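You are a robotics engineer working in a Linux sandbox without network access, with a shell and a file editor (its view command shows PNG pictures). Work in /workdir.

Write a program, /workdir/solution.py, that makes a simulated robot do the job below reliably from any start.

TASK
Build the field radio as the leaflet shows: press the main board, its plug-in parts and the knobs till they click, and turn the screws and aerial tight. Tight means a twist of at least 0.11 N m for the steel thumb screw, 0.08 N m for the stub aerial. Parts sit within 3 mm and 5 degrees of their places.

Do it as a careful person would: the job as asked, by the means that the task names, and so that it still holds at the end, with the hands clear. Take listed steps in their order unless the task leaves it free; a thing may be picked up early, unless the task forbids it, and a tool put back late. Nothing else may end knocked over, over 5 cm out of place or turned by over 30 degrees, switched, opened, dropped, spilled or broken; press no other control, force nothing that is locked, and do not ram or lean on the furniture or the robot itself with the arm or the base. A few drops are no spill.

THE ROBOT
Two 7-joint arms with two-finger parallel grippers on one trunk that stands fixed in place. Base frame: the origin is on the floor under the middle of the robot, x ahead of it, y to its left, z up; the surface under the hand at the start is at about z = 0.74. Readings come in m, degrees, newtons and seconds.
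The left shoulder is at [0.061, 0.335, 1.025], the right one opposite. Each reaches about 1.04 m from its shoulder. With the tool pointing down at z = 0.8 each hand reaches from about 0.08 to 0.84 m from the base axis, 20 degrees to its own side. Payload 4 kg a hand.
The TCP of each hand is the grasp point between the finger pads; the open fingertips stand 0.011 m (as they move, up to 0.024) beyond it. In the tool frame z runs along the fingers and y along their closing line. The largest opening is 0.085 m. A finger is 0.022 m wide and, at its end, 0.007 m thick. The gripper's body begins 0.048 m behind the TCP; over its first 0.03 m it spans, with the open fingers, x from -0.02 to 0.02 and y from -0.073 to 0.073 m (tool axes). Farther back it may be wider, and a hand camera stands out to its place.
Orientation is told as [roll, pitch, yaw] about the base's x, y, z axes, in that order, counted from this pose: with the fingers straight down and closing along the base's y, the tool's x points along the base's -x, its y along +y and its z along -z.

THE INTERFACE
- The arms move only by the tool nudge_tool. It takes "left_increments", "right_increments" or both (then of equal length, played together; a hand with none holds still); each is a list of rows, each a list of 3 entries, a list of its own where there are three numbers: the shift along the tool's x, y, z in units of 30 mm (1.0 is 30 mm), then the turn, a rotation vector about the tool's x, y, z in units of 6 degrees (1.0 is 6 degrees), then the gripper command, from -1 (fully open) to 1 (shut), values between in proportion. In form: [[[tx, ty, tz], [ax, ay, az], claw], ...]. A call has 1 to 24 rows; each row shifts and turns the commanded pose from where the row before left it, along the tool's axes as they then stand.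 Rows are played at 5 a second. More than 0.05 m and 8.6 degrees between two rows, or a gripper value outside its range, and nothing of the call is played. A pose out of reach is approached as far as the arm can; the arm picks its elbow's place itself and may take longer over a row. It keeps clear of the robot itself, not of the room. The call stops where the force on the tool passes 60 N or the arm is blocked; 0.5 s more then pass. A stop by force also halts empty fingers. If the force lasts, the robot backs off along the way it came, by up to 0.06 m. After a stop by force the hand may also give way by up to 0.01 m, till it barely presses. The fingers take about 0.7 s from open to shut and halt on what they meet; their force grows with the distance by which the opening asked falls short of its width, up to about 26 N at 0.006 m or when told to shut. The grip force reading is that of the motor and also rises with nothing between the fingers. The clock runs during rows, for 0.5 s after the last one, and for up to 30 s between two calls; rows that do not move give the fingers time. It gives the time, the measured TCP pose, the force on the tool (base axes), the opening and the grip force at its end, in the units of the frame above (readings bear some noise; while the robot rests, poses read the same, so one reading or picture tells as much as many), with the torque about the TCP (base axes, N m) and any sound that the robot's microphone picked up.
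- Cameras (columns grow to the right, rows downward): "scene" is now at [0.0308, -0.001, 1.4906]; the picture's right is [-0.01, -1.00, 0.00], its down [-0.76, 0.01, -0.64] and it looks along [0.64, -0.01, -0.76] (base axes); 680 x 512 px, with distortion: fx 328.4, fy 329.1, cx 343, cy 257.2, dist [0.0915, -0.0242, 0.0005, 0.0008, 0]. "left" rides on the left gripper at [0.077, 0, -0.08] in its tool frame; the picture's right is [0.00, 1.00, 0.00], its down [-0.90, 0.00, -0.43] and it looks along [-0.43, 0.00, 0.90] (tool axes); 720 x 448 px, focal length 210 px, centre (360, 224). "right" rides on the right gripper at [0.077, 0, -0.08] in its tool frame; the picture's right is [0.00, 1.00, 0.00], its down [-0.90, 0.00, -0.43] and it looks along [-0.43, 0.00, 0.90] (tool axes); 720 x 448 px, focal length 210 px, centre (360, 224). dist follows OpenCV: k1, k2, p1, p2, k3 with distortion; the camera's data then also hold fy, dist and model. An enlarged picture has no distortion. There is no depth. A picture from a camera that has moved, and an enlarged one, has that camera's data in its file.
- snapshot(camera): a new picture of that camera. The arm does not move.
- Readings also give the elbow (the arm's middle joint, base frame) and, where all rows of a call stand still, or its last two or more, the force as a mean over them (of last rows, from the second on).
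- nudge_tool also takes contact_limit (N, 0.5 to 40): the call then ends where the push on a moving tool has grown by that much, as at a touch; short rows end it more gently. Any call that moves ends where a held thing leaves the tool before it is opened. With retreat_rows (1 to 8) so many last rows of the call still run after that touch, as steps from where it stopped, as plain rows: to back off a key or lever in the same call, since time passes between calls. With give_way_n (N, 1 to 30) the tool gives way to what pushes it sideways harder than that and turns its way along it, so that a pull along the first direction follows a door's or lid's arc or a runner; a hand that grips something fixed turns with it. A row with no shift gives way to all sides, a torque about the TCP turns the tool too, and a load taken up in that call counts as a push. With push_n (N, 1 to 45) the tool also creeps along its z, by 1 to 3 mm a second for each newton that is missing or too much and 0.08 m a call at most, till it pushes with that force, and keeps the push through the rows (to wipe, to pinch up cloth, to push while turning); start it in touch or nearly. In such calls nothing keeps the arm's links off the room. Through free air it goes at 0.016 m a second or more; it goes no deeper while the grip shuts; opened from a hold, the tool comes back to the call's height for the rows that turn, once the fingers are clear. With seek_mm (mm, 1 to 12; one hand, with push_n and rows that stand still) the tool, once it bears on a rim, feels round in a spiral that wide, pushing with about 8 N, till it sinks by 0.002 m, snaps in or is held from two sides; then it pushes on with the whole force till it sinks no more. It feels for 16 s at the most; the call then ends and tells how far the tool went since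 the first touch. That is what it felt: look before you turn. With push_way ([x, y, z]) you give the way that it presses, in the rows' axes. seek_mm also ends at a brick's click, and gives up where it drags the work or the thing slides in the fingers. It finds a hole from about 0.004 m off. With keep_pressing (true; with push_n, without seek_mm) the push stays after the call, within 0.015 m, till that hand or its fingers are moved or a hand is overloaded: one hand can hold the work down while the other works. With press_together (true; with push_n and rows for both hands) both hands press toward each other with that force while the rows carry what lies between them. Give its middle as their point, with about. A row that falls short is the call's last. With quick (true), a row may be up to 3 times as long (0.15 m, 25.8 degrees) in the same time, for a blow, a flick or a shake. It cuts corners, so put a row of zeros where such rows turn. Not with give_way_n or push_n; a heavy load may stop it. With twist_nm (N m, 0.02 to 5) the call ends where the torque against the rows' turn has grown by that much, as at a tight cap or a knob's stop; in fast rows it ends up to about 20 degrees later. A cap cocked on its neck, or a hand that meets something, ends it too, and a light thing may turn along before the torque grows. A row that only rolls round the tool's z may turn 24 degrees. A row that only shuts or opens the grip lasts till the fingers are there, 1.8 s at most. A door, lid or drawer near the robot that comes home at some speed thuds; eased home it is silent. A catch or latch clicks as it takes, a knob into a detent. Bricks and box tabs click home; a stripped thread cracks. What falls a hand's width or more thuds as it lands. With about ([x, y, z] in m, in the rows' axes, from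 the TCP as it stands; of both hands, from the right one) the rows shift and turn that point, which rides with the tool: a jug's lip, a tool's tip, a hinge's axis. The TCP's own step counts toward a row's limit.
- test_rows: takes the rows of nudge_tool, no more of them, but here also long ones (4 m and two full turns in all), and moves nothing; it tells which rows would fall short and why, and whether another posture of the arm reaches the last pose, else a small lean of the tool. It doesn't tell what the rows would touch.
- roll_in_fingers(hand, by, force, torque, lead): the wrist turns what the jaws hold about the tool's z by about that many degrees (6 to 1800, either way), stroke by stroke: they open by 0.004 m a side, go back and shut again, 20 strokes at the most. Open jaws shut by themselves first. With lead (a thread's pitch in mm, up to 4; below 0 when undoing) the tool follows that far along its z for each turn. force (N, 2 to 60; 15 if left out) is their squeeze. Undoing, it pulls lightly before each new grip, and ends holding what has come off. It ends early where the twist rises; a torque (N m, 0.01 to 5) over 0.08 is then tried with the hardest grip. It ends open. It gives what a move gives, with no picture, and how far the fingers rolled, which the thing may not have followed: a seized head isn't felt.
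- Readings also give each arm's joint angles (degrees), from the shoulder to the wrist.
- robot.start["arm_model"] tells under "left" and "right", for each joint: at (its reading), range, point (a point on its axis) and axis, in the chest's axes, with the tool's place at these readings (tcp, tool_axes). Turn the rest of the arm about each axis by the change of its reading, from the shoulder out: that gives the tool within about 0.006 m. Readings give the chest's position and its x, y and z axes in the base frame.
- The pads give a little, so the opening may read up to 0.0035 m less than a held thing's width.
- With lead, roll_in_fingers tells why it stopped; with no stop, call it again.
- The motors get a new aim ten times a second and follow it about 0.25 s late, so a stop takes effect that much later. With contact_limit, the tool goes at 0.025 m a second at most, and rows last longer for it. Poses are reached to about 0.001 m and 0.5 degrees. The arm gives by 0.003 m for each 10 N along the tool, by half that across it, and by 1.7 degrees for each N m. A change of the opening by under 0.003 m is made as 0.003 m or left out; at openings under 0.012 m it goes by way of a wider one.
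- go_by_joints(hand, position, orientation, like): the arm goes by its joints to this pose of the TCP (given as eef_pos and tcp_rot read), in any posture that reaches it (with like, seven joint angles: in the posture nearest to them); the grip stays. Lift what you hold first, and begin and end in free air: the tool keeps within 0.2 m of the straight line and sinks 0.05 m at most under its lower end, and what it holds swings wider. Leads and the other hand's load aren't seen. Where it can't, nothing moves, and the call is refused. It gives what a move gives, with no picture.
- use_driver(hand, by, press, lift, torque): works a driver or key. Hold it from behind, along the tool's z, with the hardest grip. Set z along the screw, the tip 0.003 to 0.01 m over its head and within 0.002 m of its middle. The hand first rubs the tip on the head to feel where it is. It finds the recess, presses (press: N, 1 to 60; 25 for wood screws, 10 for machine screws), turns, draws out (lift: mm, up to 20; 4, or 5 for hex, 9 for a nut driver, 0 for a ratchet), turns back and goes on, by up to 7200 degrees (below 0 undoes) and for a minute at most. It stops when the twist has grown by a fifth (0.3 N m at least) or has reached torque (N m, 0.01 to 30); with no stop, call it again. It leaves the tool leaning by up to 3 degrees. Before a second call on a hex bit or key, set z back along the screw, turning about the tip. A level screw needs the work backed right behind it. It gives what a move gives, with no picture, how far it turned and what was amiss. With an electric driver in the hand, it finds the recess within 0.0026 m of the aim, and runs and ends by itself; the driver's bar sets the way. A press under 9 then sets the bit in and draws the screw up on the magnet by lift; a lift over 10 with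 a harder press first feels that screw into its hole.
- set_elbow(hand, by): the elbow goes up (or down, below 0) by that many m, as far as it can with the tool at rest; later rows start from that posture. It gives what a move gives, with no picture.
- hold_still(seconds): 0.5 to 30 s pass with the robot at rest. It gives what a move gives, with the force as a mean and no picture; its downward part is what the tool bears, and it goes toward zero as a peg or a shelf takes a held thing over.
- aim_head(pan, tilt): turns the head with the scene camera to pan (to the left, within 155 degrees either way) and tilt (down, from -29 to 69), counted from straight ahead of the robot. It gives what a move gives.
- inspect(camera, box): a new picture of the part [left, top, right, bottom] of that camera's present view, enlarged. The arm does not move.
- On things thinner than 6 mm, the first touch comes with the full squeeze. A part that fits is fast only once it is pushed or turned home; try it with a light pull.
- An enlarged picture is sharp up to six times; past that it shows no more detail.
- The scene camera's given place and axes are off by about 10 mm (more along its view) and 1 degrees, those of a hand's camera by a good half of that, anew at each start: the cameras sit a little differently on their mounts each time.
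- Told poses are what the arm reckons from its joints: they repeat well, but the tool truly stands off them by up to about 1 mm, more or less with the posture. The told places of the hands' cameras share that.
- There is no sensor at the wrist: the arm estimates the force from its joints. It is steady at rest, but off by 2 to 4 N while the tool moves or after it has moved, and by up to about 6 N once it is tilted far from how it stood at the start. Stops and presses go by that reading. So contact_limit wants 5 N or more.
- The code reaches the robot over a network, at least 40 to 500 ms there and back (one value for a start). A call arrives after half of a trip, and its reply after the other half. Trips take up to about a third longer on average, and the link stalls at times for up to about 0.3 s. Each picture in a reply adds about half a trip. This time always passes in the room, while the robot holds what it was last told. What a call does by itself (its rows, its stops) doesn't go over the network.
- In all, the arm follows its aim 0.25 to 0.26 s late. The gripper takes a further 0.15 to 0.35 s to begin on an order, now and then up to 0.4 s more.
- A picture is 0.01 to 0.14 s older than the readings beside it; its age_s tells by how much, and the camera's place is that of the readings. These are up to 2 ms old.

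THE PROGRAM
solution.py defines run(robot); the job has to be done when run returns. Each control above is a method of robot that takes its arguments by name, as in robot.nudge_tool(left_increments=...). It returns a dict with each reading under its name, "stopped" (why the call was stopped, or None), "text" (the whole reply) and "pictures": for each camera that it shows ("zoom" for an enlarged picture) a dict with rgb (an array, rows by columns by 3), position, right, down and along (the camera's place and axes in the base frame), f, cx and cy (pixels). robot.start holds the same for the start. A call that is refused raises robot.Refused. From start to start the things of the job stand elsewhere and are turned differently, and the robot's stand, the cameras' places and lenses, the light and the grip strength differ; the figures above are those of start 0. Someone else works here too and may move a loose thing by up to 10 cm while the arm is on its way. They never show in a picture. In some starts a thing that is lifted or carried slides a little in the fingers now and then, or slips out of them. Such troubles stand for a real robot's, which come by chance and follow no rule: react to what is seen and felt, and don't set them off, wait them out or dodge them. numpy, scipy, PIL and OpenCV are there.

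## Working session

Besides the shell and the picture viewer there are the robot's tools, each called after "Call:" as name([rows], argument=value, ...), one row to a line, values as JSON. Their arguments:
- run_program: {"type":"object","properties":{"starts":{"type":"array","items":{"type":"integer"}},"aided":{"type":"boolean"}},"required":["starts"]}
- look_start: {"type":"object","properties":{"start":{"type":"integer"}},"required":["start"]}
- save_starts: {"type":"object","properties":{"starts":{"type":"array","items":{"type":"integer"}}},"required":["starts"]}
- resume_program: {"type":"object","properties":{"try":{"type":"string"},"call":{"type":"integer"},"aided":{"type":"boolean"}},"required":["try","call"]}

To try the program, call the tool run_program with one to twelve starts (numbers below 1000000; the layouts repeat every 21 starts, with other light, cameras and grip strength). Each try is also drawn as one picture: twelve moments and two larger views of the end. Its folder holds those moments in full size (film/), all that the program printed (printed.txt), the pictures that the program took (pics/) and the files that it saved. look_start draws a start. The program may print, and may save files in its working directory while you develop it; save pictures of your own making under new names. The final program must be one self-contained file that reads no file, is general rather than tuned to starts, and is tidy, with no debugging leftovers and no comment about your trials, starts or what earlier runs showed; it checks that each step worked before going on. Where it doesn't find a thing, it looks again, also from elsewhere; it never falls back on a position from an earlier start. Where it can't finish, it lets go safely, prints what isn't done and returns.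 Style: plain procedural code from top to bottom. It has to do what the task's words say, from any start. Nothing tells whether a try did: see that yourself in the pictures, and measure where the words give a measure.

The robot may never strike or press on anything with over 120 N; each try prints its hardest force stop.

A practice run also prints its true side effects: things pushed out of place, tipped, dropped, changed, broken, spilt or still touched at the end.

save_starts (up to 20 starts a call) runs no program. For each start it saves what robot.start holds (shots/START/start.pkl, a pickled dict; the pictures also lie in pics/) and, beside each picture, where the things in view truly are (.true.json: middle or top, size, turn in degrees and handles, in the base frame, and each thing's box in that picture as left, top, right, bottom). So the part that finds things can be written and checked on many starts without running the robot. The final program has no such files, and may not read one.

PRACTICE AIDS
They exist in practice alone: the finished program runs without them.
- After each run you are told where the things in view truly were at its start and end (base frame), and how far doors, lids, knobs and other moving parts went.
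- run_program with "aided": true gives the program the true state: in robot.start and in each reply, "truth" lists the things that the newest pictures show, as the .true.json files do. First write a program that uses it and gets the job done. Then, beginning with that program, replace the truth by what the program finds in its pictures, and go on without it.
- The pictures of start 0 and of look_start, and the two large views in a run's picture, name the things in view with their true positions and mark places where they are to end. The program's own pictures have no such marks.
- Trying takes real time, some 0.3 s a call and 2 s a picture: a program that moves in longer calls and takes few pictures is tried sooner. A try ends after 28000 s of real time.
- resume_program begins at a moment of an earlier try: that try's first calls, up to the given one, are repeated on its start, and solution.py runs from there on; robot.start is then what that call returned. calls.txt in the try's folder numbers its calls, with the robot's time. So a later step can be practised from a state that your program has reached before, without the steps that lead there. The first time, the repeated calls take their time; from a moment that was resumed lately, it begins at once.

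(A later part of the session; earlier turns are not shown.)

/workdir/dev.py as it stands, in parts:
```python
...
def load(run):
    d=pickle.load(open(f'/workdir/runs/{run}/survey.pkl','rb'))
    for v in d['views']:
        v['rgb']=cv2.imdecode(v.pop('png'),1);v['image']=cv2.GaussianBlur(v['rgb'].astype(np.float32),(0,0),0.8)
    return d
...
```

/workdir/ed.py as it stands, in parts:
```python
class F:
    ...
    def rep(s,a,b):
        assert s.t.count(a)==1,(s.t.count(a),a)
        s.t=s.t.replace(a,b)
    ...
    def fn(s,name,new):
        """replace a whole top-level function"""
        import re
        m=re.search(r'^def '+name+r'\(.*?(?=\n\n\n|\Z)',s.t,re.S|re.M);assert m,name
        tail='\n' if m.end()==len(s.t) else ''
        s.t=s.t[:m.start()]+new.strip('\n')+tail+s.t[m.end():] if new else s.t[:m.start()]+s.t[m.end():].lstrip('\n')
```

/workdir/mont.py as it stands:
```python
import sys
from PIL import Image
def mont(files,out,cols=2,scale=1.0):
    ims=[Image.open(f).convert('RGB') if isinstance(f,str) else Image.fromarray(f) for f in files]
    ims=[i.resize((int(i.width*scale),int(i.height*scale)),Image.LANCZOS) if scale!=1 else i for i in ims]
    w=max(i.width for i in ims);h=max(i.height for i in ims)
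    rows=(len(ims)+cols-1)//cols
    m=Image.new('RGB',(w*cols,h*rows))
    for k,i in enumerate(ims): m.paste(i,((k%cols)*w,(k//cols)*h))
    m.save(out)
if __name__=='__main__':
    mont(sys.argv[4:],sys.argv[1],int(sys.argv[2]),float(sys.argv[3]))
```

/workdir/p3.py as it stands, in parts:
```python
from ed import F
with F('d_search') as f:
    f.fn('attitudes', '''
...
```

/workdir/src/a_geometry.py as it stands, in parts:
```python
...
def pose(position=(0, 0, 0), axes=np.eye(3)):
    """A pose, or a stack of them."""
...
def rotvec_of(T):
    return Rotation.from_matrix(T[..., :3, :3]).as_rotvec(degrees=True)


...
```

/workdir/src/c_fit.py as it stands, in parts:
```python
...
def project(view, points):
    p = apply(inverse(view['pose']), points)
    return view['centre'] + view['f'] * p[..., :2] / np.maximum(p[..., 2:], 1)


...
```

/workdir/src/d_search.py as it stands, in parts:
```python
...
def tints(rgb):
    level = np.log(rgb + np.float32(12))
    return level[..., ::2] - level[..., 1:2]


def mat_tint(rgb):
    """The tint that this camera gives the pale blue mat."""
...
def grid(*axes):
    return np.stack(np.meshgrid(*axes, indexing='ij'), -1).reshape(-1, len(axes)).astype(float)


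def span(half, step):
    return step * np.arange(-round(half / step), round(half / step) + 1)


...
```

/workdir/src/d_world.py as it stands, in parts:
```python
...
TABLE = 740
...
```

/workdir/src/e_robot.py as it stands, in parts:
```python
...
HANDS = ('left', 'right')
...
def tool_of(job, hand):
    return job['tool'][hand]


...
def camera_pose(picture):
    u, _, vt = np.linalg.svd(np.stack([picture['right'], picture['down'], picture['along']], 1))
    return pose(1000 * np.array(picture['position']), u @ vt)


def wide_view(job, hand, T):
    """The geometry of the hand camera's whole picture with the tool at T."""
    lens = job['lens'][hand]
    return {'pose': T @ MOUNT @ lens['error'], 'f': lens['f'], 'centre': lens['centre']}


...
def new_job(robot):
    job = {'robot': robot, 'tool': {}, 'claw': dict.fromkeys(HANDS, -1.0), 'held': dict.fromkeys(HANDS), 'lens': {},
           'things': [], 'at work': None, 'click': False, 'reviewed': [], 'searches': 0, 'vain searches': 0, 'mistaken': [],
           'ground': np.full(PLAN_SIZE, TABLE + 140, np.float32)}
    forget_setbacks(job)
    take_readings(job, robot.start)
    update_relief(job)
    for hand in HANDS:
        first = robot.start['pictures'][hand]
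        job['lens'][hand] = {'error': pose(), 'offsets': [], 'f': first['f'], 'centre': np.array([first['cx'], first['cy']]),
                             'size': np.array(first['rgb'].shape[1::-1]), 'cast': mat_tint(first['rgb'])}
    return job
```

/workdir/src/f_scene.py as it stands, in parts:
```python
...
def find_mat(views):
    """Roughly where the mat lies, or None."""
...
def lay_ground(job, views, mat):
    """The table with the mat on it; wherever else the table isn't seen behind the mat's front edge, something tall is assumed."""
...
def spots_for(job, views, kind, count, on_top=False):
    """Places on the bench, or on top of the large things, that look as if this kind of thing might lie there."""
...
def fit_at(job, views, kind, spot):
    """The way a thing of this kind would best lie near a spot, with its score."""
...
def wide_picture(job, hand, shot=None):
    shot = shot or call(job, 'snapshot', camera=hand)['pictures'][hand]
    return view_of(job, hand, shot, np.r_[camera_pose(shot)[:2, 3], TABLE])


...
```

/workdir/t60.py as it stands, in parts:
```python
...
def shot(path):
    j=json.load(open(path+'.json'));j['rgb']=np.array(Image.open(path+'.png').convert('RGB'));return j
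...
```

Call:
save_starts(starts=[1021,1022,1023,1024,1025,1026,1027,1029,1030,1031,1032,1033,1034,1035,1036,1037,1038,1039,1040,1041])

```text
shots/1021: start.pkl, pics/000_scene.true.json, pics/000_right.true.json, pics/000_left.true.json
shots/1022: start.pkl, pics/000_scene.true.json, pics/000_right.true.json, pics/000_left.true.json
shots/1023: start.pkl, pics/000_scene.true.json, pics/000_right.true.json, pics/000_left.true.json
shots/1024: start.pkl, pics/000_scene.true.json, pics/000_right.true.json, pics/000_left.true.json
shots/1025: start.pkl, pics/000_scene.true.json, pics/000_right.true.json, pics/000_left.true.json
shots/1026: start.pkl, pics/000_scene.true.json, pics/000_right.true.json, pics/000_left.true.json
shots/1027: start.pkl, pics/000_scene.true.json, pics/000_right.true.json, pics/000_left.true.json
shots/1029: start.pkl, pics/000_scene.true.json, pics/000_right.true.json, pics/000_left.true.json
shots/1030: start.pkl, pics/000_scene.true.json, pics/000_right.true.json, pics/000_left.true.json
shots/1031: start.pkl, pics/000_scene.true.json, pics/000_right.true.json, pics/000_left.true.json
shots/1032: start.pkl, pics/000_scene.true.json, pics/000_right.true.json, pics/000_left.true.json
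shots/1033: start.pkl, pics/000_scene.true.json, pics/000_right.true.json, pics/000_left.true.json
shots/1034: start.pkl, pics/000_scene.true.json, pics/000_right.true.json, pics/000_left.true.json
shots/1035: start.pkl, pics/000_scene.true.json, pics/000_right.true.json, pics/000_left.true.json
shots/1036: start.pkl, pics/000_scene.true.json, pics/000_right.true.json, pics/000_left.true.json
shots/1037: start.pkl, pics/000_scene.true.json, pics/000_right.true.json, pics/000_left.true.json
shots/1038: start.pkl, pics/000_scene.true.json, pics/000_right.true.json, pics/000_left.true.json
shots/1039: start.pkl, pics/000_scene.true.json, pics/000_right.true.json, pics/000_left.true.json
shots/1040: start.pkl, pics/000_scene.true.json, pics/000_right.true.json, pics/000_left.true.json
shots/1041: start.pkl, pics/000_scene.true.json, pics/000_right.true.json, pics/000_left.true.json
```

Call:
save_starts(starts=[1042,1043,1044,1045,1046,1047,1048,1050,1051,1052,1053,1054,1055,1056,1057,1058,1059,1060,1061,1062])

```text
shots/1042: start.pkl, pics/000_scene.true.json, pics/000_right.true.json, pics/000_left.true.json
shots/1043: start.pkl, pics/000_scene.true.json, pics/000_right.true.json, pics/000_left.true.json
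shots/1044: start.pkl, pics/000_scene.true.json, pics/000_right.true.json, pics/000_left.true.json
shots/1045: start.pkl, pics/000_scene.true.json, pics/000_right.true.json, pics/000_left.true.json
shots/1046: start.pkl, pics/000_scene.true.json, pics/000_right.true.json, pics/000_left.true.json
shots/1047: start.pkl, pics/000_scene.true.json, pics/000_right.true.json, pics/000_left.true.json
shots/1048: start.pkl, pics/000_scene.true.json, pics/000_right.true.json, pics/000_left.true.json
shots/1050: start.pkl, pics/000_scene.true.json, pics/000_right.true.json, pics/000_left.true.json
shots/1051: start.pkl, pics/000_scene.true.json, pics/000_right.true.json, pics/000_left.true.json
shots/1052: start.pkl, pics/000_scene.true.json, pics/000_right.true.json, pics/000_left.true.json
shots/1053: start.pkl, pics/000_scene.true.json, pics/000_right.true.json, pics/000_left.true.json
shots/1054: start.pkl, pics/000_scene.true.json, pics/000_right.true.json, pics/000_left.true.json
shots/1055: start.pkl, pics/000_scene.true.json, pics/000_right.true.json, pics/000_left.true.json
shots/1056: start.pkl, pics/000_scene.true.json, pics/000_right.true.json, pics/000_left.true.json
shots/1057: start.pkl, pics/000_scene.true.json, pics/000_right.true.json, pics/000_left.true.json
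shots/1058: start.pkl, pics/000_scene.true.json, pics/000_right.true.json, pics/000_left.true.json
shots/1059: start.pkl, pics/000_scene.true.json, pics/000_right.true.json, pics/000_left.true.json
shots/1060: start.pkl, pics/000_scene.true.json, pics/000_right.true.json, pics/000_left.true.json
shots/1061: start.pkl, pics/000_scene.true.json, pics/000_right.true.json, pics/000_left.true.json
shots/1062: start.pkl, pics/000_scene.true.json, pics/000_right.true.json, pics/000_left.true.json
```

```bash
cd /workdir; cp -r src src_bak6; cat > t61.py <<'E'
from dev import *
import json,sys
starts=sorted(int(os.path.basename(p)) for p in glob.glob('shots/*'))
ims=[]
def true_tint(shot,dy):
    view={'pose':camera_pose(shot),'f':shot['f'],'centre':np.array([shot['cx'],shot['cy']])-.5}
    P=grid(np.arange(535,840,4),dy+np.arange(-400,400,4),[752])
    uv=project(view,P).round().astype(int);ok=((uv>=0)&(uv<(720,448))).all(1)
    c=shot['rgb'][uv[ok,1],uv[ok,0]];c=c[c.min(1)>70];t=tints(c);m=np.median(t,0)
    return m,np.median(c,0),ok.mean(),np.percentile(t[:,0],[15,70])
for i in starts:
    d=pickle.load(open(f'shots/{i}/start.pkl','rb'))
    th=[t for c in ('scene','left','right') for t in json.load(open(f'shots/{i}/pics/000_{c}.true.json'))['things']]
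    lid=[t for t in th if 'lid' in t['name']][0];dy=lid['centre'][1]*1000-300
    out=[]
    for h in HANDS:
        s=d['pictures'][h];m,c,ok,p=true_tint(s,dy);o=mat_tint(s['rgb'])
        out.append(f"{m} {c} {ok:.2f} {'BAD' if np.linalg.norm(m-o)>0.025 else '   '} {o-m}")
    print(i,round(dy),lid['centre'][0],*out)
E
export OMP_NUM_THREADS=1 OPENBLAS_NUM_THREADS=1; python t61.py
```

```text
0 0 0.77 [-0.1   0.02] [138. 154. 157.] 1.00     [0. 0.] [-0.11  0.04] [155. 175. 183.] 1.00     [-0.  0.]
1 0 0.77 [-0.08 -0.04] [141. 153. 147.] 1.00     [0. 0.] [-0.09 -0.06] [141. 156. 147.] 1.00     [0. 0.]
2 100 0.77 [-0.11 -0.01] [156. 176. 174.] 1.00     [-0.    0.01] [-0.1  -0.01] [144. 160. 158.] 1.00     [-0.    0.01]
3 100 0.77 [-0.03 -0.06] [167. 171. 161.] 1.00     [0. 0.] [-0.08 -0.03] [161. 173. 167.] 0.88     [-0.  0.]
4 50 0.77 [-0.09 -0.03] [116. 127. 122.] 1.00     [0. 0.] [-0.11  0.01] [142. 159. 160.] 1.00     [-0.  0.]
5 100 0.77 [-0.14  0.03] [157. 183. 189.] 1.00     [-0.  0.] [-0.13  0.02] [111. 129. 131.] 0.99     [ 0. -0.]
6 150 0.77 [-0.09 -0.02] [166. 182. 179.] 1.00     [-0.  0.] [-0.08 -0.01] [137. 150. 148.] 0.97     [-0.  0.]
7 50 0.77 [-0.07 -0.03] [166. 177. 171.] 1.00     [-0.  0.] [-0.05 -0.03] [161. 171. 165.] 1.00     [-0.  0.]
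8 50 0.77 [-0.09 -0.02] [150. 164. 161.] 1.00     [0. 0.] [-0.1  0. ] [140. 156. 155.] 1.00     [-0.  0.]
9 0 0.77 [-0.08 -0.03] [131. 141. 137.] 1.00     [0. 0.] [-0.12 -0.02] [154. 175. 172.] 1.00     [-0.  0.]
10 200 0.77 [-0.07 -0.01] [206. 222. 218.] 1.00     [-0.  0.] [-0.06 -0.02] [168. 180. 175.] 0.91     [-0.  0.]
11 200 0.77 [-0.11  0.03] [165. 186. 194.] 1.00     [-0.  0.] [-0.12  0.03] [156. 178. 186.] 1.00     [-0.  0.]
12 50 0.77 [-0.05  0.  ] [176. 187. 187.] 1.00     [-0.  0.] [-0.06  0.  ] [165. 177. 176.] 1.00     [-0.  0.]
13 50 0.77 [-0.1  -0.01] [121. 134. 133.] 1.00     [0. 0.] [-0.1 -0. ] [154. 172. 171.] 0.98     [0. 0.]
14 100 0.77 [-0.06 -0.03] [149. 157. 152.] 1.00     [-0.  0.] [-0.04 -0.04] [162. 169. 161.] 1.00     [-0.  0.]
15 0 0.77 [-0.11 -0.01] [152. 171. 169.] 1.00     [-0.  0.] [-0.1  -0.01] [149. 166. 164.] 1.00     [-0.  0.]
16 100 0.77 [-0.08 -0.05] [148. 161. 153.] 1.00     [0. 0.] [-0.09 -0.04] [160. 175. 168.] 0.95     [-0.    0.01]
17 100 0.77 [-0.13  0.01] [144. 164. 165.] 1.00     [0. 0.] [-0.15  0.03] [132. 156. 161.] 0.98     [-0.  0.]
18 200 0.77 [-0.11 -0.05] [151. 168. 159.] 1.00     [-0.  0.] [-0.09 -0.02] [137. 151. 147.] 0.96     [-0.  0.]
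19 100 0.77 [-0.14 -0.01] [142. 165. 163.] 1.00     [-0.  0.] [-0.05 -0.05] [158. 167. 157.] 1.00     [0. 0.]
1000 50 0.77 [-0.09 -0.  ] [197. 217. 215.] 1.00     [-0.01  0.  ] [-0.09 -0.  ] [181. 201. 199.] 1.00     [-0.01  0.  ]
1001 100 0.77 [-0.1   0.01] [158. 174. 176.] 1.00     [-0.  0.] [-0.11  0.  ] [139. 155. 155.] 0.95     [-0.    0.01]
1002 0 0.77 [-0.13  0.02] [148. 171. 174.] 1.00     [-0.  0.] [-0.12  0.02] [154. 175. 179.] 1.00     [-0.  0.]
1003 100 0.77 [-0.13  0.04] [135. 156. 163.] 1.00     [-0.  0.] [-0.11  0.04] [142. 161. 167.] 0.97     [-0.  0.]
1004 100 0.77 [-0.09  0.01] [152. 167. 168.] 1.00     [-0.  0.] [-0.08  0.  ] [176. 193. 192.] 0.98     [-0.01  0.  ]
1005 200 0.77 [-0.11  0.  ] [159. 179. 180.] 1.00     [0. 0.] [-0.06  0.  ] [174. 187. 187.] 0.90     [-0.  0.]
1006 100 0.77 [-0.08  0.  ] [170. 185. 185.] 1.00     [-0.  0.] [-0.09  0.01] [175. 189. 190.] 1.00     [-0.  0.]
1008 0 0.77 [-0.1  -0.02] [154. 170. 168.] 1.00     [0. 0.] [-0.09 -0.01] [148. 163. 160.] 1.00     [-0.  0.]
1009 0 0.77 [-0.08 -0.03] [155. 169. 165.] 1.00     [0. 0.] [-0.05 -0.05] [174. 183. 174.] 1.00     [0. 0.]
1010 100 0.77 [-0.1  -0.03] [131. 147. 143.] 1.00     [0. 0.] [-0.11 -0.03] [111. 124. 120.] 0.94     [0. 0.]
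1011 100 0.77 [-0.14  0.05] [153. 178. 189.] 1.00     [-0.  0.] [-0.11  0.04] [154. 174. 182.] 0.81     [-0.  0.]
1012 50 0.77 [-0.08 -0.03] [132. 144. 138.] 1.00     [0. 0.] [-0.06 -0.04] [145. 154. 147.] 1.00     [0. 0.]
1013 100 0.77 [-0.12  0.  ] [132. 150. 149.] 1.00     [0. 0.] [-0.1  -0.02] [142. 158. 154.] 0.95     [0. 0.]
1014 150 0.77 [-0.09 -0.03] [164. 181. 175.] 1.00     [-0.  0.] [-0.11 -0.01] [154. 173. 172.] 0.97     [-0.  0.]
1015 50 0.77 [-0.09  0.03] [194. 213. 221.] 1.00     [-0.  0.] [-0.12  0.05] [158. 180. 188.] 1.00     [-0.01  0.  ]
1016 50 0.77 [-0.12  0.03] [140. 161. 165.] 1.00     [0. 0.] [-0.12  0.05] [151. 172. 183.] 1.00     [-0.  0.]
1017 0 0.77 [-0.08 -0.04] [146. 159. 153.] 1.00     [0. 0.] [-0.07 -0.02] [156. 168. 164.] 1.00     [-0.  0.]
1018 200 0.77 [-0.13 -0.01] [156. 179. 177.] 1.00     [-0.    0.01] [-0.08 -0.02] [146. 157. 154.] 1.00     [0. 0.]
1019 200 0.77 [-0.07 -0.03] [149. 161. 156.] 1.00     [0. 0.] [-0.07 -0.02] [159. 173. 169.] 0.94     [-0.    0.01]
1020 50 0.77 [-0.02 -0.05] [172. 176. 168.] 1.00     [-0.  0.] [-0.08 -0.01] [160. 174. 171.] 0.99     [-0.  0.]
1021 50 0.77 [-0.12 -0.02] [156. 177. 172.] 1.00     [-0.  0.] [-0.15 -0.01] [152. 180. 178.] 1.00     [-0.  0.]
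1022 100 0.77 [-0.08 -0.01] [138. 150. 148.] 1.00     [-0.  0.] [-0.08  0.01] [184. 199. 199.] 1.00     [-0.  0.]
1023 0 0.77 [-0.1  -0.03] [151. 168. 163.] 1.00     [0. 0.] [-0.09 -0.04] [180. 198. 190.] 1.00     [-0.  0.]
1024 100 0.77 [-0.15  0.  ] [132. 157. 157.] 1.00     [0.   0.01] [-0.13 -0.  ] [134. 155. 152.] 0.95     [-0.  0.]
1025 100 0.77 [-0.05 -0.07] [158. 167. 155.] 1.00     [0. 0.] [-0.06 -0.06] [144. 154. 145.] 0.77     [0. 0.]
1026 200 0.77 [-0.05 -0.04] [146. 153. 147.] 1.00     [0. 0.] [-0.03 -0.04] [154. 159. 151.] 1.00     [0. 0.]
1027 100 0.77 [-0.03 -0.09] [170. 175. 159.] 1.00     [0. 0.] [-0.12 -0.04] [159. 181. 174.] 0.99     [0. 0.]
1029 0 0.77 [-0.13  0.04] [156. 179. 187.] 1.00     [-0.  0.] [-0.15  0.03] [162. 190. 197.] 1.00     [-0.  0.]
1030 0 0.77 [-0.09  0.04] [161. 176. 184.] 1.00     [-0.  0.] [-0.07  0.02] [152. 162. 167.] 1.00     [-0.  0.]
1031 100 0.77 [-0.1 -0. ] [177. 197. 196.] 1.00     [-0.  0.] [-0.08  0.  ] [179. 195. 195.] 1.00     [-0.  0.]
1032 100 0.77 [-0.09 -0.04] [195. 214. 205.] 1.00     [-0.  0.] [-0.08 -0.03] [169. 186. 179.] 0.96     [-0.  0.]
1033 50 0.77 [-0.11  0.04] [131. 148. 154.] 1.00     [0. 0.] [-0.07  0.03] [149. 160. 166.] 1.00     [-0.  0.]
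1034 100 0.77 [-0.11  0.03] [152. 170. 175.] 1.00     [-0.  0.] [-0.12  0.06] [160. 182. 195.] 0.99     [-0.  0.]
1035 150 0.77 [-0.08 -0.01] [141. 153. 151.] 1.00     [0. 0.] [-0.07 -0.02] [166. 179. 175.] 1.00     [-0.  0.]
1036 50 0.77 [-0.16  0.05] [142. 168. 178.] 1.00 BAD [ 0.17 -0.11] [-0.18  0.07] [139. 168. 181.] 1.00 BAD [ 0.18 -0.11]
1037 50 0.77 [-0.07 -0.03] [186. 200. 193.] 1.00     [-0.  0.] [-0.07 -0.03] [166. 179. 173.] 0.99     [-0.  0.]
1038 0 0.77 [-0.05 -0.01] [169. 177. 175.] 1.00     [-0.    0.01] [-0.04 -0.03] [142. 149. 144.] 0.93     [-0.  0.]
1039 200 0.77 [-0.1   0.01] [144. 161. 162.] 1.00     [-0.  0.] [-0.11  0.  ] [147. 166. 166.] 0.92     [-0.  0.]
1040 200 0.77 [-0.06 -0.01] [151. 161. 159.] 1.00     [-0.  0.] [-0.07 -0.02] [144. 154. 151.] 0.90     [0. 0.]
1041 50 0.77 [-0.07 -0.03] [146. 156. 151.] 1.00     [0. 0.] [-0.05 -0.02] [150. 158. 154.] 1.00     [0. 0.]
1042 50 0.77 [-0.1 -0. ] [147. 164. 163.] 1.00     [0. 0.] [-0.1   0.04] [127. 140. 147.] 0.98     [0. 0.]
1043 100 0.77 [-0.08 -0.03] [156. 170. 166.] 1.00     [-0.  0.] [-0.14  0.02] [143. 165. 170.] 0.99     [0. 0.]
1044 0 0.77 [-0.08 -0.02] [152. 165. 161.] 1.00     [-0.  0.] [-0.08 -0.01] [141. 153. 151.] 0.94     [0. 0.]
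1045 100 0.77 [-0.09  0.01] [143. 157. 158.] 1.00     [0. 0.] [-0.07  0.02] [153. 161. 165.] 0.98     [-0.  0.]
1046 100 0.77 [-0.14  0.02] [161. 187. 190.] 1.00     [-0.  0.] [-0.13  0.01] [152. 176. 177.] 0.83     [-0.  0.]
1047 200 0.77 [-0.07 -0.02] [163. 175. 172.] 1.00     [-0.  0.] [-0.15  0.03] [155. 182. 187.] 0.95     [-0.01  0.  ]
1048 100 0.77 [-0.14  0.01] [146.  169.  170.5] 1.00     [0. 0.] [-0.07 -0.01] [149. 159. 157.] 0.98     [-0.  0.]
1050 0 0.77 [-0.1   0.04] [159. 176. 182.] 1.00     [-0.  0.] [-0.09 -0.01] [162. 173. 169.] 1.00     [-0.  0.]
1051 0 0.77 [-0.07  0.  ] [135. 146. 146.] 1.00     [0. 0.] [-0.07  0.  ] [177. 192. 194.] 1.00     [-0.  0.]
1052 100 0.77 [-0.07 -0.02] [151. 163. 160.] 1.00     [0. 0.] [-0.14  0.02] [147. 170. 174.] 0.95     [-0.  0.]
1053 100 0.77 [-0.07 -0.01] [148. 159. 156.] 1.00     [0. 0.] [-0.05 -0.03] [168. 178. 173.] 0.81     [-0.  0.]
1054 50 0.77 [-0.09 -0.05] [136. 150. 141.] 1.00     [0. 0.] [-0.06 -0.06] [149. 158. 148.] 1.00     [0. 0.]
1055 100 0.77 [-0.08  0.  ] [174. 189. 188.] 1.00     [-0.  0.] [-0.07 -0.02] [169. 184. 180.] 0.98     [-0.  0.]
1056 150 0.77 [-0.12  0.  ] [150. 169. 169.] 1.00     [-0.    0.01] [-0.05 -0.07] [158. 165. 153.] 1.00     [0. 0.]
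1057 50 0.77 [-0.1   0.03] [156. 173. 178.] 1.00     [-0.  0.] [-0.06  0.01] [168. 179. 181.] 1.00     [-0.  0.]
1058 50 0.77 [-0.01 -0.07] [176. 179. 165.] 1.00     [-0.  0.] [-0.12 -0.01] [158. 181. 179.] 1.00     [-0.  0.]
1059 0 0.77 [-0.13  0.04] [157. 180. 189.] 1.00     [-0.  0.] [-0.14  0.05] [156. 181. 190.] 1.00     [-0.  0.]
1060 200 0.77 [-0.07  0.  ] [177. 191. 189.] 1.00     [-0.  0.] [-0.04 -0.01] [158. 165. 163.] 1.00     [-0.  0.]
1061 200 0.77 [-0.14  0.01] [135. 158. 157.] 1.00     [-0.  0.] [-0.09 -0.01] [155. 172. 170.] 0.93     [-0.    0.01]
1062 50 0.77 [-0.09 -0.01] [131. 145. 143.] 1.00     [0. 0.] [-0.07 -0.04] [155. 166. 159.] 0.96     [-0.  0.]
```

```bash
cd /workdir; cat ed.py; cat src/d_world.py | head -40; cat > p1.py <<'E'
from ed import F
with F('d_search') as f:
    f.fn('mat_tint','''def mat_tint(rgb, view):
    """The tint that a camera gives the pale blue mat: the commonest cool one on the bench ahead."""
    uv = project(view, grid(np.arange(500, 900, 8), span(500, 8), [TABLE])).round().astype(int)
    colours = rgb[tuple(uv[np.all((uv >= 0) & (uv < rgb.shape[1::-1]), 1)].T[::-1])]
    found, cool = tints(colours[colours.min(1) > 60]), grid(span(0.16, 0.02) - 0.12, span(0.16, 0.02))
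    near = np.linalg.norm(found - cool[:, None], axis=2) < 0.035
    return np.median(found[near[near.sum(1).argmax()]], axis=0)
''')
with F('e_robot') as f:
    f.rep('''        job['lens'][hand] = {'error': pose(), 'offsets': [], 'f': first['f'], 'centre': np.array([first['cx'], first['cy']]),
                             'size': np.array(first['rgb'].shape[1::-1]), 'cast': mat_tint(first['rgb'])}
''','''        job['lens'][hand] = {'error': pose(), 'offsets': [], 'f': first['f'], 'centre': np.array([first['cx'], first['cy']]),
                             'size': np.array(first['rgb'].shape[1::-1])}
        job['lens'][hand]['cast'] = mat_tint(first['rgb'], wide_view(job, hand, tool_of(job, hand)))
''')
E
python p1.py; cat > t62.py <<'E'
from dev import *
import json,sys,time
starts=sorted(int(os.path.basename(p)) for p in glob.glob('shots/*'))
if len(sys.argv)>2: starts=[int(a) for a in sys.argv[2:]]
else: starts=starts[int(sys.argv[1])::2]
class R: pass
for i in starts:
    t0=time.time()
    r=R();r.start=d=pickle.load(open(f'shots/{i}/start.pkl','rb'))
    th=[t for c in ('scene','left','right') for t in json.load(open(f'shots/{i}/pics/000_{c}.true.json'))['things']]
    lid=[t for t in th if 'lid' in t['name']][0];dy=lid['centre'][1]*1000-300
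    job=new_job(r)
    views=[wide_picture(job,h,d['pictures'][h]) for h in HANDS]
    mat=find_mat(views)
    if mat is None: print(i,'NO MAT',[job['lens'][h]['cast'] for h in HANDS],flush=True);continue
    lay_ground(job,views,mat)
    fits=[fit_at(job,[view],'case',spot) for view in views for spot in spots_for(job,[view],'case',3)]
    fits.sort(key=lambda f:-f[1])
    print(i,[job['lens'][h]['cast'] for h in HANDS],'mat',(mat[:2,3]-(0,dy)).round(),round(rotvec_of(mat)[2],1),[(round(s),(T[:3,3]-(705,21+dy,752)).round()) for T,s in fits[:3] if T is not None],round(time.time()-t0),flush=True)
E
export OMP_NUM_THREADS=1 OPENBLAS_NUM_THREADS=1; (timeout 560 python t62.py 0 > o62a.txt 2>&1 &) ; timeout 560 python t62.py 1 > o62b.txt 2>&1; cat o62a.txt o62b.txt | sed 's/array//g; s/, dtype=float32//g' | cut -c1-200
```

```text
class F:
    def __init__(s,name): s.p='/workdir/src/'+name+'.py'; s.t=open(s.p).read()
    def __enter__(s): return s
    def __exit__(s,*e):
        if e[0] is None: open(s.p,'w').write(s.t)
    def rep(s,a,b):
        assert s.t.count(a)==1,(s.t.count(a),a)
        s.t=s.t.replace(a,b)
    def cut(s,a,b,new):
        """replace from the start of a up to the start of b (None: the end)"""
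        assert s.t.count(a)==1,(s.t.count(a),a)
        i=s.t.index(a);j=len(s.t) if b is None else s.t.index(b,i+1)
        s.t=s.t[:i]+new+s.t[j:]
    def fn(s,name,new):
        """replace a whole top-level function"""
        import re
        m=re.search(r'^def '+name+r'\(.*?(?=\n\n\n|\Z)',s.t,re.S|re.M);assert m,name
        tail='\n' if m.end()==len(s.t) else ''
        s.t=s.t[:m.start()]+new.strip('\n')+tail+s.t[m.end():] if new else s.t[:m.start()]+s.t[m.end():].lstrip('\n')


# ---------------------------------------------------------------- the relief: how high things stand, per square mm

TABLE = 740
PLAN_CORNER = np.array([250, -800])
PLAN_SIZE = (850, 1750)


def cells_of(points):
    cell = (np.asarray(points)[..., :2] - PLAN_CORNER + 0.5).astype(int)
    return cell[..., 0].clip(0, PLAN_SIZE[0] - 1), cell[..., 1].clip(0, PLAN_SIZE[1] - 1)


def clearance(relief, points):
    """How far the lowest of the points stays above the relief."""
    return (points[..., 2] - relief[cells_of(points)]).min(-1)


def upright_crossing(planes, xy):
    """The heights between which plumb lines run inside a convex shape."""
    slope = np.where(np.abs(planes[:, 2]) < 1e-6, 1e-6, planes[:, 2])
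    z = -(xy @ planes[:, :2].T + planes[:, 3]) / slope
    return np.where(slope < 0, z, -np.inf).max(1), np.where(slope > 0, z, np.inf).min(1)


def imprint(m, T):
    """The cells under a model, with the height of its top over each."""
    parts = []
    for s, (outer, inner, _, _) in zip(m['solids'], m['shapes']):
        corners = apply(T, s['hull'].points)[:, :2]
        xy = grid(*(np.arange(np.floor(low), high + 1) for low, high in zip(corners.min(0), corners.max(0))))
        bottom, top = upright_crossing(outer @ inverse(T) - (0, 0, 0, 0.3), xy)
        if inner is not None:
            floor, rim = upright_crossing(inner @ inverse(T) + (0, 0, 0, 0.2), xy)
            top = np.where((floor < rim) & (rim > top - 0.7), floor - 0.6, top)
        parts.append(np.c_[xy, top][top > bottom])
    points = np.vstack(parts)
    return cells_of(points), points[:, 2].astype(np.float32) - 0.3

0 [([-0.1 ,  0.02]), ([-0.12,  0.04])] mat [686.  22.] -90.6 [(581, ([ 13.,  -4., -12.])), (387, ([ 4.,  1., -0.])), (155, ([ 53., 278.,  -7.]))] 4
2 [([-0.11,  0.  ]), ([-0.1 , -0.01])] mat [680.  16.] -89.7 [(805, ([ 3., -2., -7.])), (409, ([-7., -2., -5.])), (234, ([ 34., 253.,  -7.]))] 2
4 [([-0.08, -0.03]), ([-0.11,  0.01])] mat [688.  20.] -89.9 [(739, ([-1., -4., -9.])), (634, ([ 9.,  3., -1.])), (145, ([ 58., 270.,  -4.]))] 3
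6 [([-0.09, -0.02]), ([-0.08, -0.01])] mat [689.  24.] -89.5 [(802, ([12.,  3., -8.])), (508, ([-7., 20., -3.])), (164, ([ 32., 304., -13.]))] 2
8 [([-0.09, -0.01]), ([-0.1,  0. ])] mat [684.  18.] -89.6 [(651, ([-3., -3.,  6.])), (556, ([ 14.,   4., -14.])), (140, ([ 57., 261., -13.]))] 2
10 [([-0.07, -0.01]), ([-0.06, -0.02])] mat [695.  21.] -89.7 [(876, ([ 5., -1.,  9.])), (643, ([10.,  3., -6.])), (117, ([ 49., 282.,  -8.]))] 3
12 [([-0.06,  0.01]), ([-0.07,  0.  ])] mat [689.  19.] -90.2 [(720, ([11.,  3., -9.])), (559, ([  1.,   5., -14.])), (58, ([ 32., 263., -12.]))] 3
14 [([-0.06, -0.03]), ([-0.04, -0.04])] mat [682.  25.] -90.0 [(665, ([-5., -1., -1.])), (239, ([ 50., 259.,  -7.])), (37, ([ 0., 74., 13.]))] 3
16 [([-0.08, -0.05]), ([-0.09, -0.03])] mat [683.  11.] -90.6 [(654, ([  3., -10.,  -1.])), (464, ([-11.,   0.,  -1.])), (142, ([ 80., 272., -22.]))] 2
18 [([-0.11, -0.04]), ([-0.1 , -0.02])] mat [677.  16.] -89.7 [(772, ([-0., -0., -9.])), (667, ([  7.,   7., -19.])), (130, ([ 37., 238.,  -5.]))] 2
1000 [([-0.09,  0.  ]), ([-0.09,  0.  ])] mat [687.  34.] -90.0 [(520, ([ 5., 13.,  1.])), (514, ([ 6., -2., 11.])), (152, ([ 53., 306.,  -9.]))] 3
1002 [([-0.13,  0.02]), ([-0.12,  0.02])] mat [680.  18.] -90.0 [(636, ([ 1., -0., -6.])), (507, ([-6., -1.,  1.])), (111, ([ 36., 252.,  -4.]))] 3
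1004 [([-0.09,  0.01]), ([-0.08,  0.  ])] mat [693.  23.] -90.0 [(763, ([ 5., -1., -1.])), (550, ([7., 9., 5.])), (152, ([ 66., 308.,  -1.]))] 3
1006 [([-0.08,  0.  ]), ([-0.09,  0.01])] mat [683.  29.] -89.6 [(786, ([1., 3., 1.])), (220, ([ 31., 274., -10.])), (-63, ([ 60., 364.,  13.]))] 2
1009 [([-0.09, -0.02]), ([-0.05, -0.05])] mat [691.  38.] -90.2 [(625, ([ 9.,  4., -7.])), (265, ([ 48., 288.,  -2.])), (167, ([ 19., -12., -13.]))] 2
1011 [([-0.14,  0.06]), ([-0.11,  0.05])] mat [682.  27.] -89.1 [(807, ([-10.,  -2.,   9.])), (571, ([-2., 10.,  5.])), (-15, ([ 71., 296., -12.]))] 2
1013 [([-0.12,  0.  ]), ([-0.1 , -0.02])] mat [681.  23.] -89.7 [(648, ([ 6.,  2., -9.])), (404, ([  2.,   6., -10.])), (94, ([ 27., 241.,   2.]))] 3
1015 [([-0.1 ,  0.03]), ([-0.12,  0.05])] mat [686.   9.] -89.0 [(719, ([  4.,  -5., -14.])), (401, ([14., 14., -7.])), (82, ([ 47., 265.,   0.]))] 2
1017 [([-0.08, -0.03]), ([-0.07, -0.02])] mat [690.  26.] -89.9 [(737, ([-1., -0.,  6.])), (531, ([ 12.,   2., -14.])), (231, ([ 56., 264., -16.]))] 2
1019 [([-0.07, -0.03]), ([-0.08, -0.01])] mat [684.  23.] -90.0 [(806, ([-0.,  5.,  2.])), (563, ([-6., -6.,  3.])), (175, ([ 40., 316., -13.]))] 2
1021 [([-0.12, -0.02]), ([-0.16, -0.01])] mat [688.  18.] -90.0 [(613, ([-0., -1.,  6.])), (197, ([ 63., 285.,  -8.])), (48, ([ 44., 276.,  -4.]))] 2
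1023 [([-0.1 , -0.03]), ([-0.09, -0.03])] mat [686.  13.] -89.0 [(625, ([  0., -12., -10.])), (516, ([ 8., -1., -0.])), (80, ([ 47., 271., -22.]))] 2
1025 [([-0.06, -0.07]), ([-0.06, -0.05])] mat [690.  24.] -90.0 [(863, ([12.,  2., -7.])), (483, ([  4.,  -3., -10.])), (124, ([ 84., 302.,  -4.]))] 2
1027 [([-0.03, -0.09]), ([-0.12, -0.03])] mat [679.  14.] -90.2 [(610, ([-2., -6., -6.])), (498, ([-7., -8.,  0.])), (107, ([ 43., 259.,  -8.]))] 3
1030 [([-0.09,  0.04]), ([-0.07,  0.02])] mat [681.  24.] -89.5 [(630, ([  6.,   0., -12.])), (454, ([-5., -2.,  4.])), (249, ([ 58., 279., -17.]))] 2
1032 [([-0.09, -0.04]), ([-0.08, -0.03])] mat [681.  16.] -89.4 [(680, ([ 4., -5., -5.])), (423, ([-6.,  4.,  3.])), (158, ([ 40., 282.,  -6.]))] 2
1034 [([-0.11,  0.03]), ([-0.12,  0.07])] mat [684.  15.] -90.0 [(670, ([ 5., -1., -8.])), (410, ([ -1.,   8., -10.])), (85, ([ 229., -113.,  -26.]))] 3
1036 [([-0.16,  0.06]), ([-0.18,  0.07])] mat [695.  20.] -89.6 [(828, ([ 2., -2., 12.])), (595, ([  7.,   3., -15.])), (77, ([ 40., 250.,  -9.]))] 3
1038 [([-0.05,  0.  ]), ([-0.05, -0.03])] mat [680.  26.] -89.2 [(792, ([  2.,   3., -12.])), (612, ([-7.,  4.,  3.])), (92, ([ 30., 297.,  -8.]))] 3
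1040 [([-0.06, -0.  ]), ([-0.07, -0.02])] mat [688.  22.] -90.0 [(726, ([ 3., -1.,  3.])), (668, ([  7.,  -0., -13.])), (123, ([ 39., 264.,  -2.]))] 2
1042 [([-0.1,  0. ]), ([-0.1 ,  0.04])] mat [693.  20.] -89.7 [(650, ([ 1.,  5., -6.])), (466, ([3., 4., 8.])), (183, ([ 66., 307.,  -7.]))] 2
1044 [([-0.08, -0.01]), ([-0.08, -0.01])] mat [683.  26.] -90.0 [(860, ([ 3.,  2., -2.])), (700, ([0., 2., 1.])), (137, ([ 39., 313.,  -9.]))] 3
1046 [([-0.14,  0.02]), ([-0.14,  0.01])] mat [691.  20.] -90.0 [(776, ([11.,  2., -4.])), (559, ([  1.,  -1., -10.])), (58, ([ 61., 286.,  11.]))] 3
1048 [([-0.14,  0.01]), ([-0.08, -0.01])] mat [680.  21.] -90.0 [(619, ([ 1., -2., -8.])), (514, ([  4.,   2., -17.])), (82, ([ 50., 273., -11.]))] 3
1051 [([-0.07,  0.  ]), ([-0.08,  0.01])] mat [687.   9.] -90.2 [(631, ([ 4., -6., -1.])), (390, ([ 2., -7., -7.])), (190, ([ 77., 280., -21.]))] 3
1053 [([-0.07, -0.01]), ([-0.05, -0.03])] mat [682.  18.] -89.4 [(687, ([-1., -6., -2.])), (608, ([-1.,  1.,  4.])), (41, ([ 71., 297., -11.]))] 2
1055 [([-0.08,  0.  ]), ([-0.08, -0.02])] mat [683.  12.] -90.2 [(700, ([  7.,  -9., -10.])), (575, ([  7.,   9., -18.])), (82, ([ 39., 249.,  -8.]))] 3
1 [([-0.08, -0.04]), ([-0.09, -0.06])] mat [682.  27.] -90.0 [(602, ([ 1., -1., -9.])), (250, ([ 55., 278., -20.])), (54, ([ 50., 279.,  -8.]))] 4
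3 [([-0.03, -0.06]), ([-0.08, -0.03])] mat [678.  17.] -89.0 [(800, ([-2., -3., -6.])), (517, ([  2.,  11., -16.])), (132, ([ 30., 281.,  -8.]))] 2
5 [([-0.14,  0.03]), ([-0.13,  0.02])] mat [681.  14.] -90.0 [(754, ([ 11.,  -9., -17.])), (540, ([ 4.,  5., -9.])), (32, ([ 37., 256.,  -1.]))] 3
7 [([-0.07, -0.03]), ([-0.05, -0.03])] mat [682.  22.] -89.5 [(674, ([  6.,  -1., -17.])), (453, ([5., 4., 1.])), (127, ([ 59., 306., -14.]))] 2
9 NO MAT [([-0.08, -0.02]), ([-0.13, -0.02])]
11 [([-0.12,  0.04]), ([-0.12,  0.04])] mat [686.  24.] -90.2 [(619, ([ 3.,  1., -0.])), (448, ([-1.,  7., -6.])), (161, ([ 90., 318., -10.]))] 2
13 [([-0.1 , -0.01]), ([-0.1, -0. ])] mat [690.  23.] -89.7 [(602, ([-2., -2.,  9.])), (386, ([  6.,   1., -10.])), (327, ([ 81., 279., -22.]))] 2
15 [([-0.11, -0.01]), ([-0.1 , -0.01])] mat [686.  19.] -89.5 [(612, ([ 3., -2., -4.])), (507, ([ 8., 12., -4.])), (177, ([ 57., 285., -12.]))] 2
17 [([-0.13,  0.01]), ([-0.15,  0.03])] mat [689.  25.] -90.0 [(592, ([ 7.,  0., -8.])), (559, ([-2.,  4.,  4.])), (100, ([ 47., 306., -11.]))] 3
19 [([-0.15, -0.01]), ([-0.05, -0.05])] mat [685.  12.] -90.0 [(839, ([  9.,  -4., -10.])), (401, ([ 2., -4., -8.])), (205, ([ 50., 252., -16.]))] 2
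1001 [([-0.1 ,  0.01]), ([-0.11,  0.01])] mat [680.  15.] -89.7 [(813, ([-7., -6.,  1.])), (523, ([ 2., -5., -3.])), (122, ([ 52., 290., -12.]))] 2
1003 [([-0.14,  0.04]), ([-0.11,  0.04])] mat [683.  24.] -90.0 [(656, ([-2.,  1.,  1.])), (494, ([-4., -5.,  8.])), (110, ([ 56., 300., -12.]))] 2
1005 [([-0.11,  0.  ]), ([-0.07,  0.  ])] mat [681.  20.] -89.7 [(635, ([ 2., -2., -5.])), (562, ([ 7.,  7., -9.])), (185, ([ 68., 282., -23.]))] 2
1008 [([-0.1 , -0.01]), ([-0.09, -0.01])] mat [687.  15.] -90.0 [(629, ([-2., -1., -5.])), (483, ([-4., -3., 11.])), (169, ([ 63., 280., -11.]))] 2
1010 [([-0.1 , -0.03]), ([-0.11, -0.03])] mat [683.  18.] -89.8 [(616, ([-8., -3.,  3.])), (521, ([-1., -1.,  3.])), (97, ([ 48., 285.,  -6.]))] 2
1012 [([-0.08, -0.03]), ([-0.06, -0.04])] mat [684.  20.] -90.0 [(701, ([ -4., -10.,   2.])), (234, ([ 73., 275., -22.])), (223, ([ 59., 280., -15.]))] 2
1014 [([-0.09, -0.03]), ([-0.11, -0.  ])] mat [681.  12.] -89.3 [(770, ([-0., -6., -6.])), (599, ([ 6., -4., -1.])), (185, ([ 51., 266.,  -7.]))] 2
1016 [([-0.12,  0.03]), ([-0.12,  0.06])] mat [680.  21.] -89.7 [(646, ([-6., -1.,  5.])), (537, ([ 0., -1., -8.])), (107, ([ 41., 258., -10.]))] 3
1018 [([-0.13, -0.  ]), ([-0.08, -0.02])] mat [682.  19.] -89.8 [(882, ([ 2., -0., -5.])), (520, ([  1.,  14., -17.])), (153, ([ 32., 266.,  -9.]))] 2
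1020 [([-0.02, -0.04]), ([-0.08, -0.01])] mat [679.  28.] -90.0 [(897, ([-6.,  2., -6.])), (669, ([-2., 13., -1.])), (193, ([ 63., 293., -12.]))] 2
1022 [([-0.08, -0.01]), ([-0.08,  0.01])] mat [682.   3.] -90.1 [(713, ([ 1., -8., -1.])), (156, ([49., 43., -5.])), (153, ([ 35., 252.,  -9.]))] 2
1024 [([-0.15,  0.  ]), ([-0.14,  0.  ])] mat [679.  24.] -90.0 [(524, ([  1.,   3., -16.])), (473, ([ 6., -2., -1.])), (66, ([ 66., 276., -16.]))] 2
1026 [([-0.05, -0.04]), ([-0.03, -0.04])] mat [686.  17.] -90.0 [(643, ([ 10.,  -7., -12.])), (410, ([ 4., 14., -7.])), (128, ([ 46., 294., -13.]))] 2
1029 [([-0.14,  0.04]), ([-0.15,  0.04])] mat [691.  28.] -90.2 [(639, ([5., 4., 6.])), (405, ([ 2., 15., -8.])), (153, ([ 43., 284., -11.]))] 2
1031 [([-0.1, -0. ]), ([-0.08,  0.  ])] mat [684.  16.] -90.0 [(748, ([  6.,  -6., -10.])), (309, ([ 20.,  16., -21.])), (227, ([ 51., 252.,  -5.]))] 3
1033 [([-0.11,  0.05]), ([-0.08,  0.04])] mat [681.  22.] -89.2 [(626, ([ 4., -7., -5.])), (490, ([-12.,  13., -12.])), (135, ([ 26., 262.,  -9.]))] 2
1035 [([-0.08, -0.01]), ([-0.07, -0.02])] mat [684.  16.] -89.6 [(694, ([-7.,  4.,  8.])), (527, ([ 3.,  4., -8.])), (246, ([ 48., 261., -15.]))] 3
1037 [([-0.07, -0.03]), ([-0.07, -0.02])] mat [690.  20.] -89.7 [(779, ([ 3., -8.,  6.])), (336, ([ 6., 13.,  3.])), (153, ([ 56., 315., -12.]))] 2
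1039 [([-0.11,  0.01]), ([-0.11,  0.  ])] mat [700.  22.] -90.0 [(737, ([10., -3.,  8.])), (533, ([-0.,  2.,  9.])), (125, ([101., 299.,  -5.]))] 3
1041 [([-0.07, -0.03]), ([-0.05, -0.02])] mat [683.  20.] -90.0 [(885, ([-0., -0., -6.])), (505, ([-0., 10., -4.])), (155, ([ 47., 282., -10.]))] 2
1043 [([-0.08, -0.02]), ([-0.14,  0.02])] mat [688.  18.] -90.2 [(627, ([-1., -2.,  7.])), (532, ([ 7.,  4., -5.])), (157, ([ 82., 282., -22.]))] 3
1045 [([-0.09,  0.01]), ([-0.08,  0.02])] mat [682.  21.] -90.3 [(725, ([ -3.,   1., -16.])), (648, ([ 7., -1., -9.])), (185, ([ 52., 277., -17.]))] 2
1047 [([-0.07, -0.01]), ([-0.15,  0.03])] mat [687.  27.] -89.1 [(600, ([ 5., -0.,  1.])), (546, ([ 6.,  4., 10.])), (181, ([ 55., 300., -13.]))] 2
1050 [([-0.1 ,  0.04]), ([-0.09, -0.01])] mat [677.  14.] -90.0 [(649, ([ 2., -9., -7.])), (132, ([ 28., 260., -15.])), (6, ([236., -54., -24.]))] 3
1052 [([-0.07, -0.02]), ([-0.14,  0.02])] mat [677.  23.] -89.5 [(740, ([-2., -6.,  4.])), (510, ([  4.,   7., -11.])), (106, ([ 73., 282.,  -7.]))] 2
1054 [([-0.09, -0.05]), ([-0.06, -0.06])] mat [689.  23.] -90.0 [(755, ([ 1.,  1., -2.])), (614, ([-6., -2., 11.])), (175, ([ 59., 306., -16.]))] 2
1056 [([-0.12,  0.01]), ([-0.05, -0.07])] mat [682.  21.] -90.0 [(490, ([ 17.,  -3., -13.])), (174, ([ 45., 285., -11.])), (161, ([ 57., 276., -10.]))] 2
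1058 [([-0.01, -0.07]), ([-0.12, -0.  ])] mat [688.  25.] -90.0 [(632, ([ 6., -1., -6.])), (530, ([12., -1., -5.])), (142, ([ 52., 254.,  -2.]))] 3
1060 [([-0.07,  0.  ]), ([-0.04, -0.01])] mat [699.  32.] -90.0 [(792, ([-0.,  2., 19.])), (483, ([  9.,   8., -13.])), (111, ([ 39., 260.,  -8.]))] 3
1062 [([-0.09, -0.01]), ([-0.08, -0.03])] mat [693.  12.] -90.2 [(852, ([15., -8., -7.])), (569, ([  2.,  -2., -15.])), (50, ([ 25., 250.,  -4.]))] 2
```

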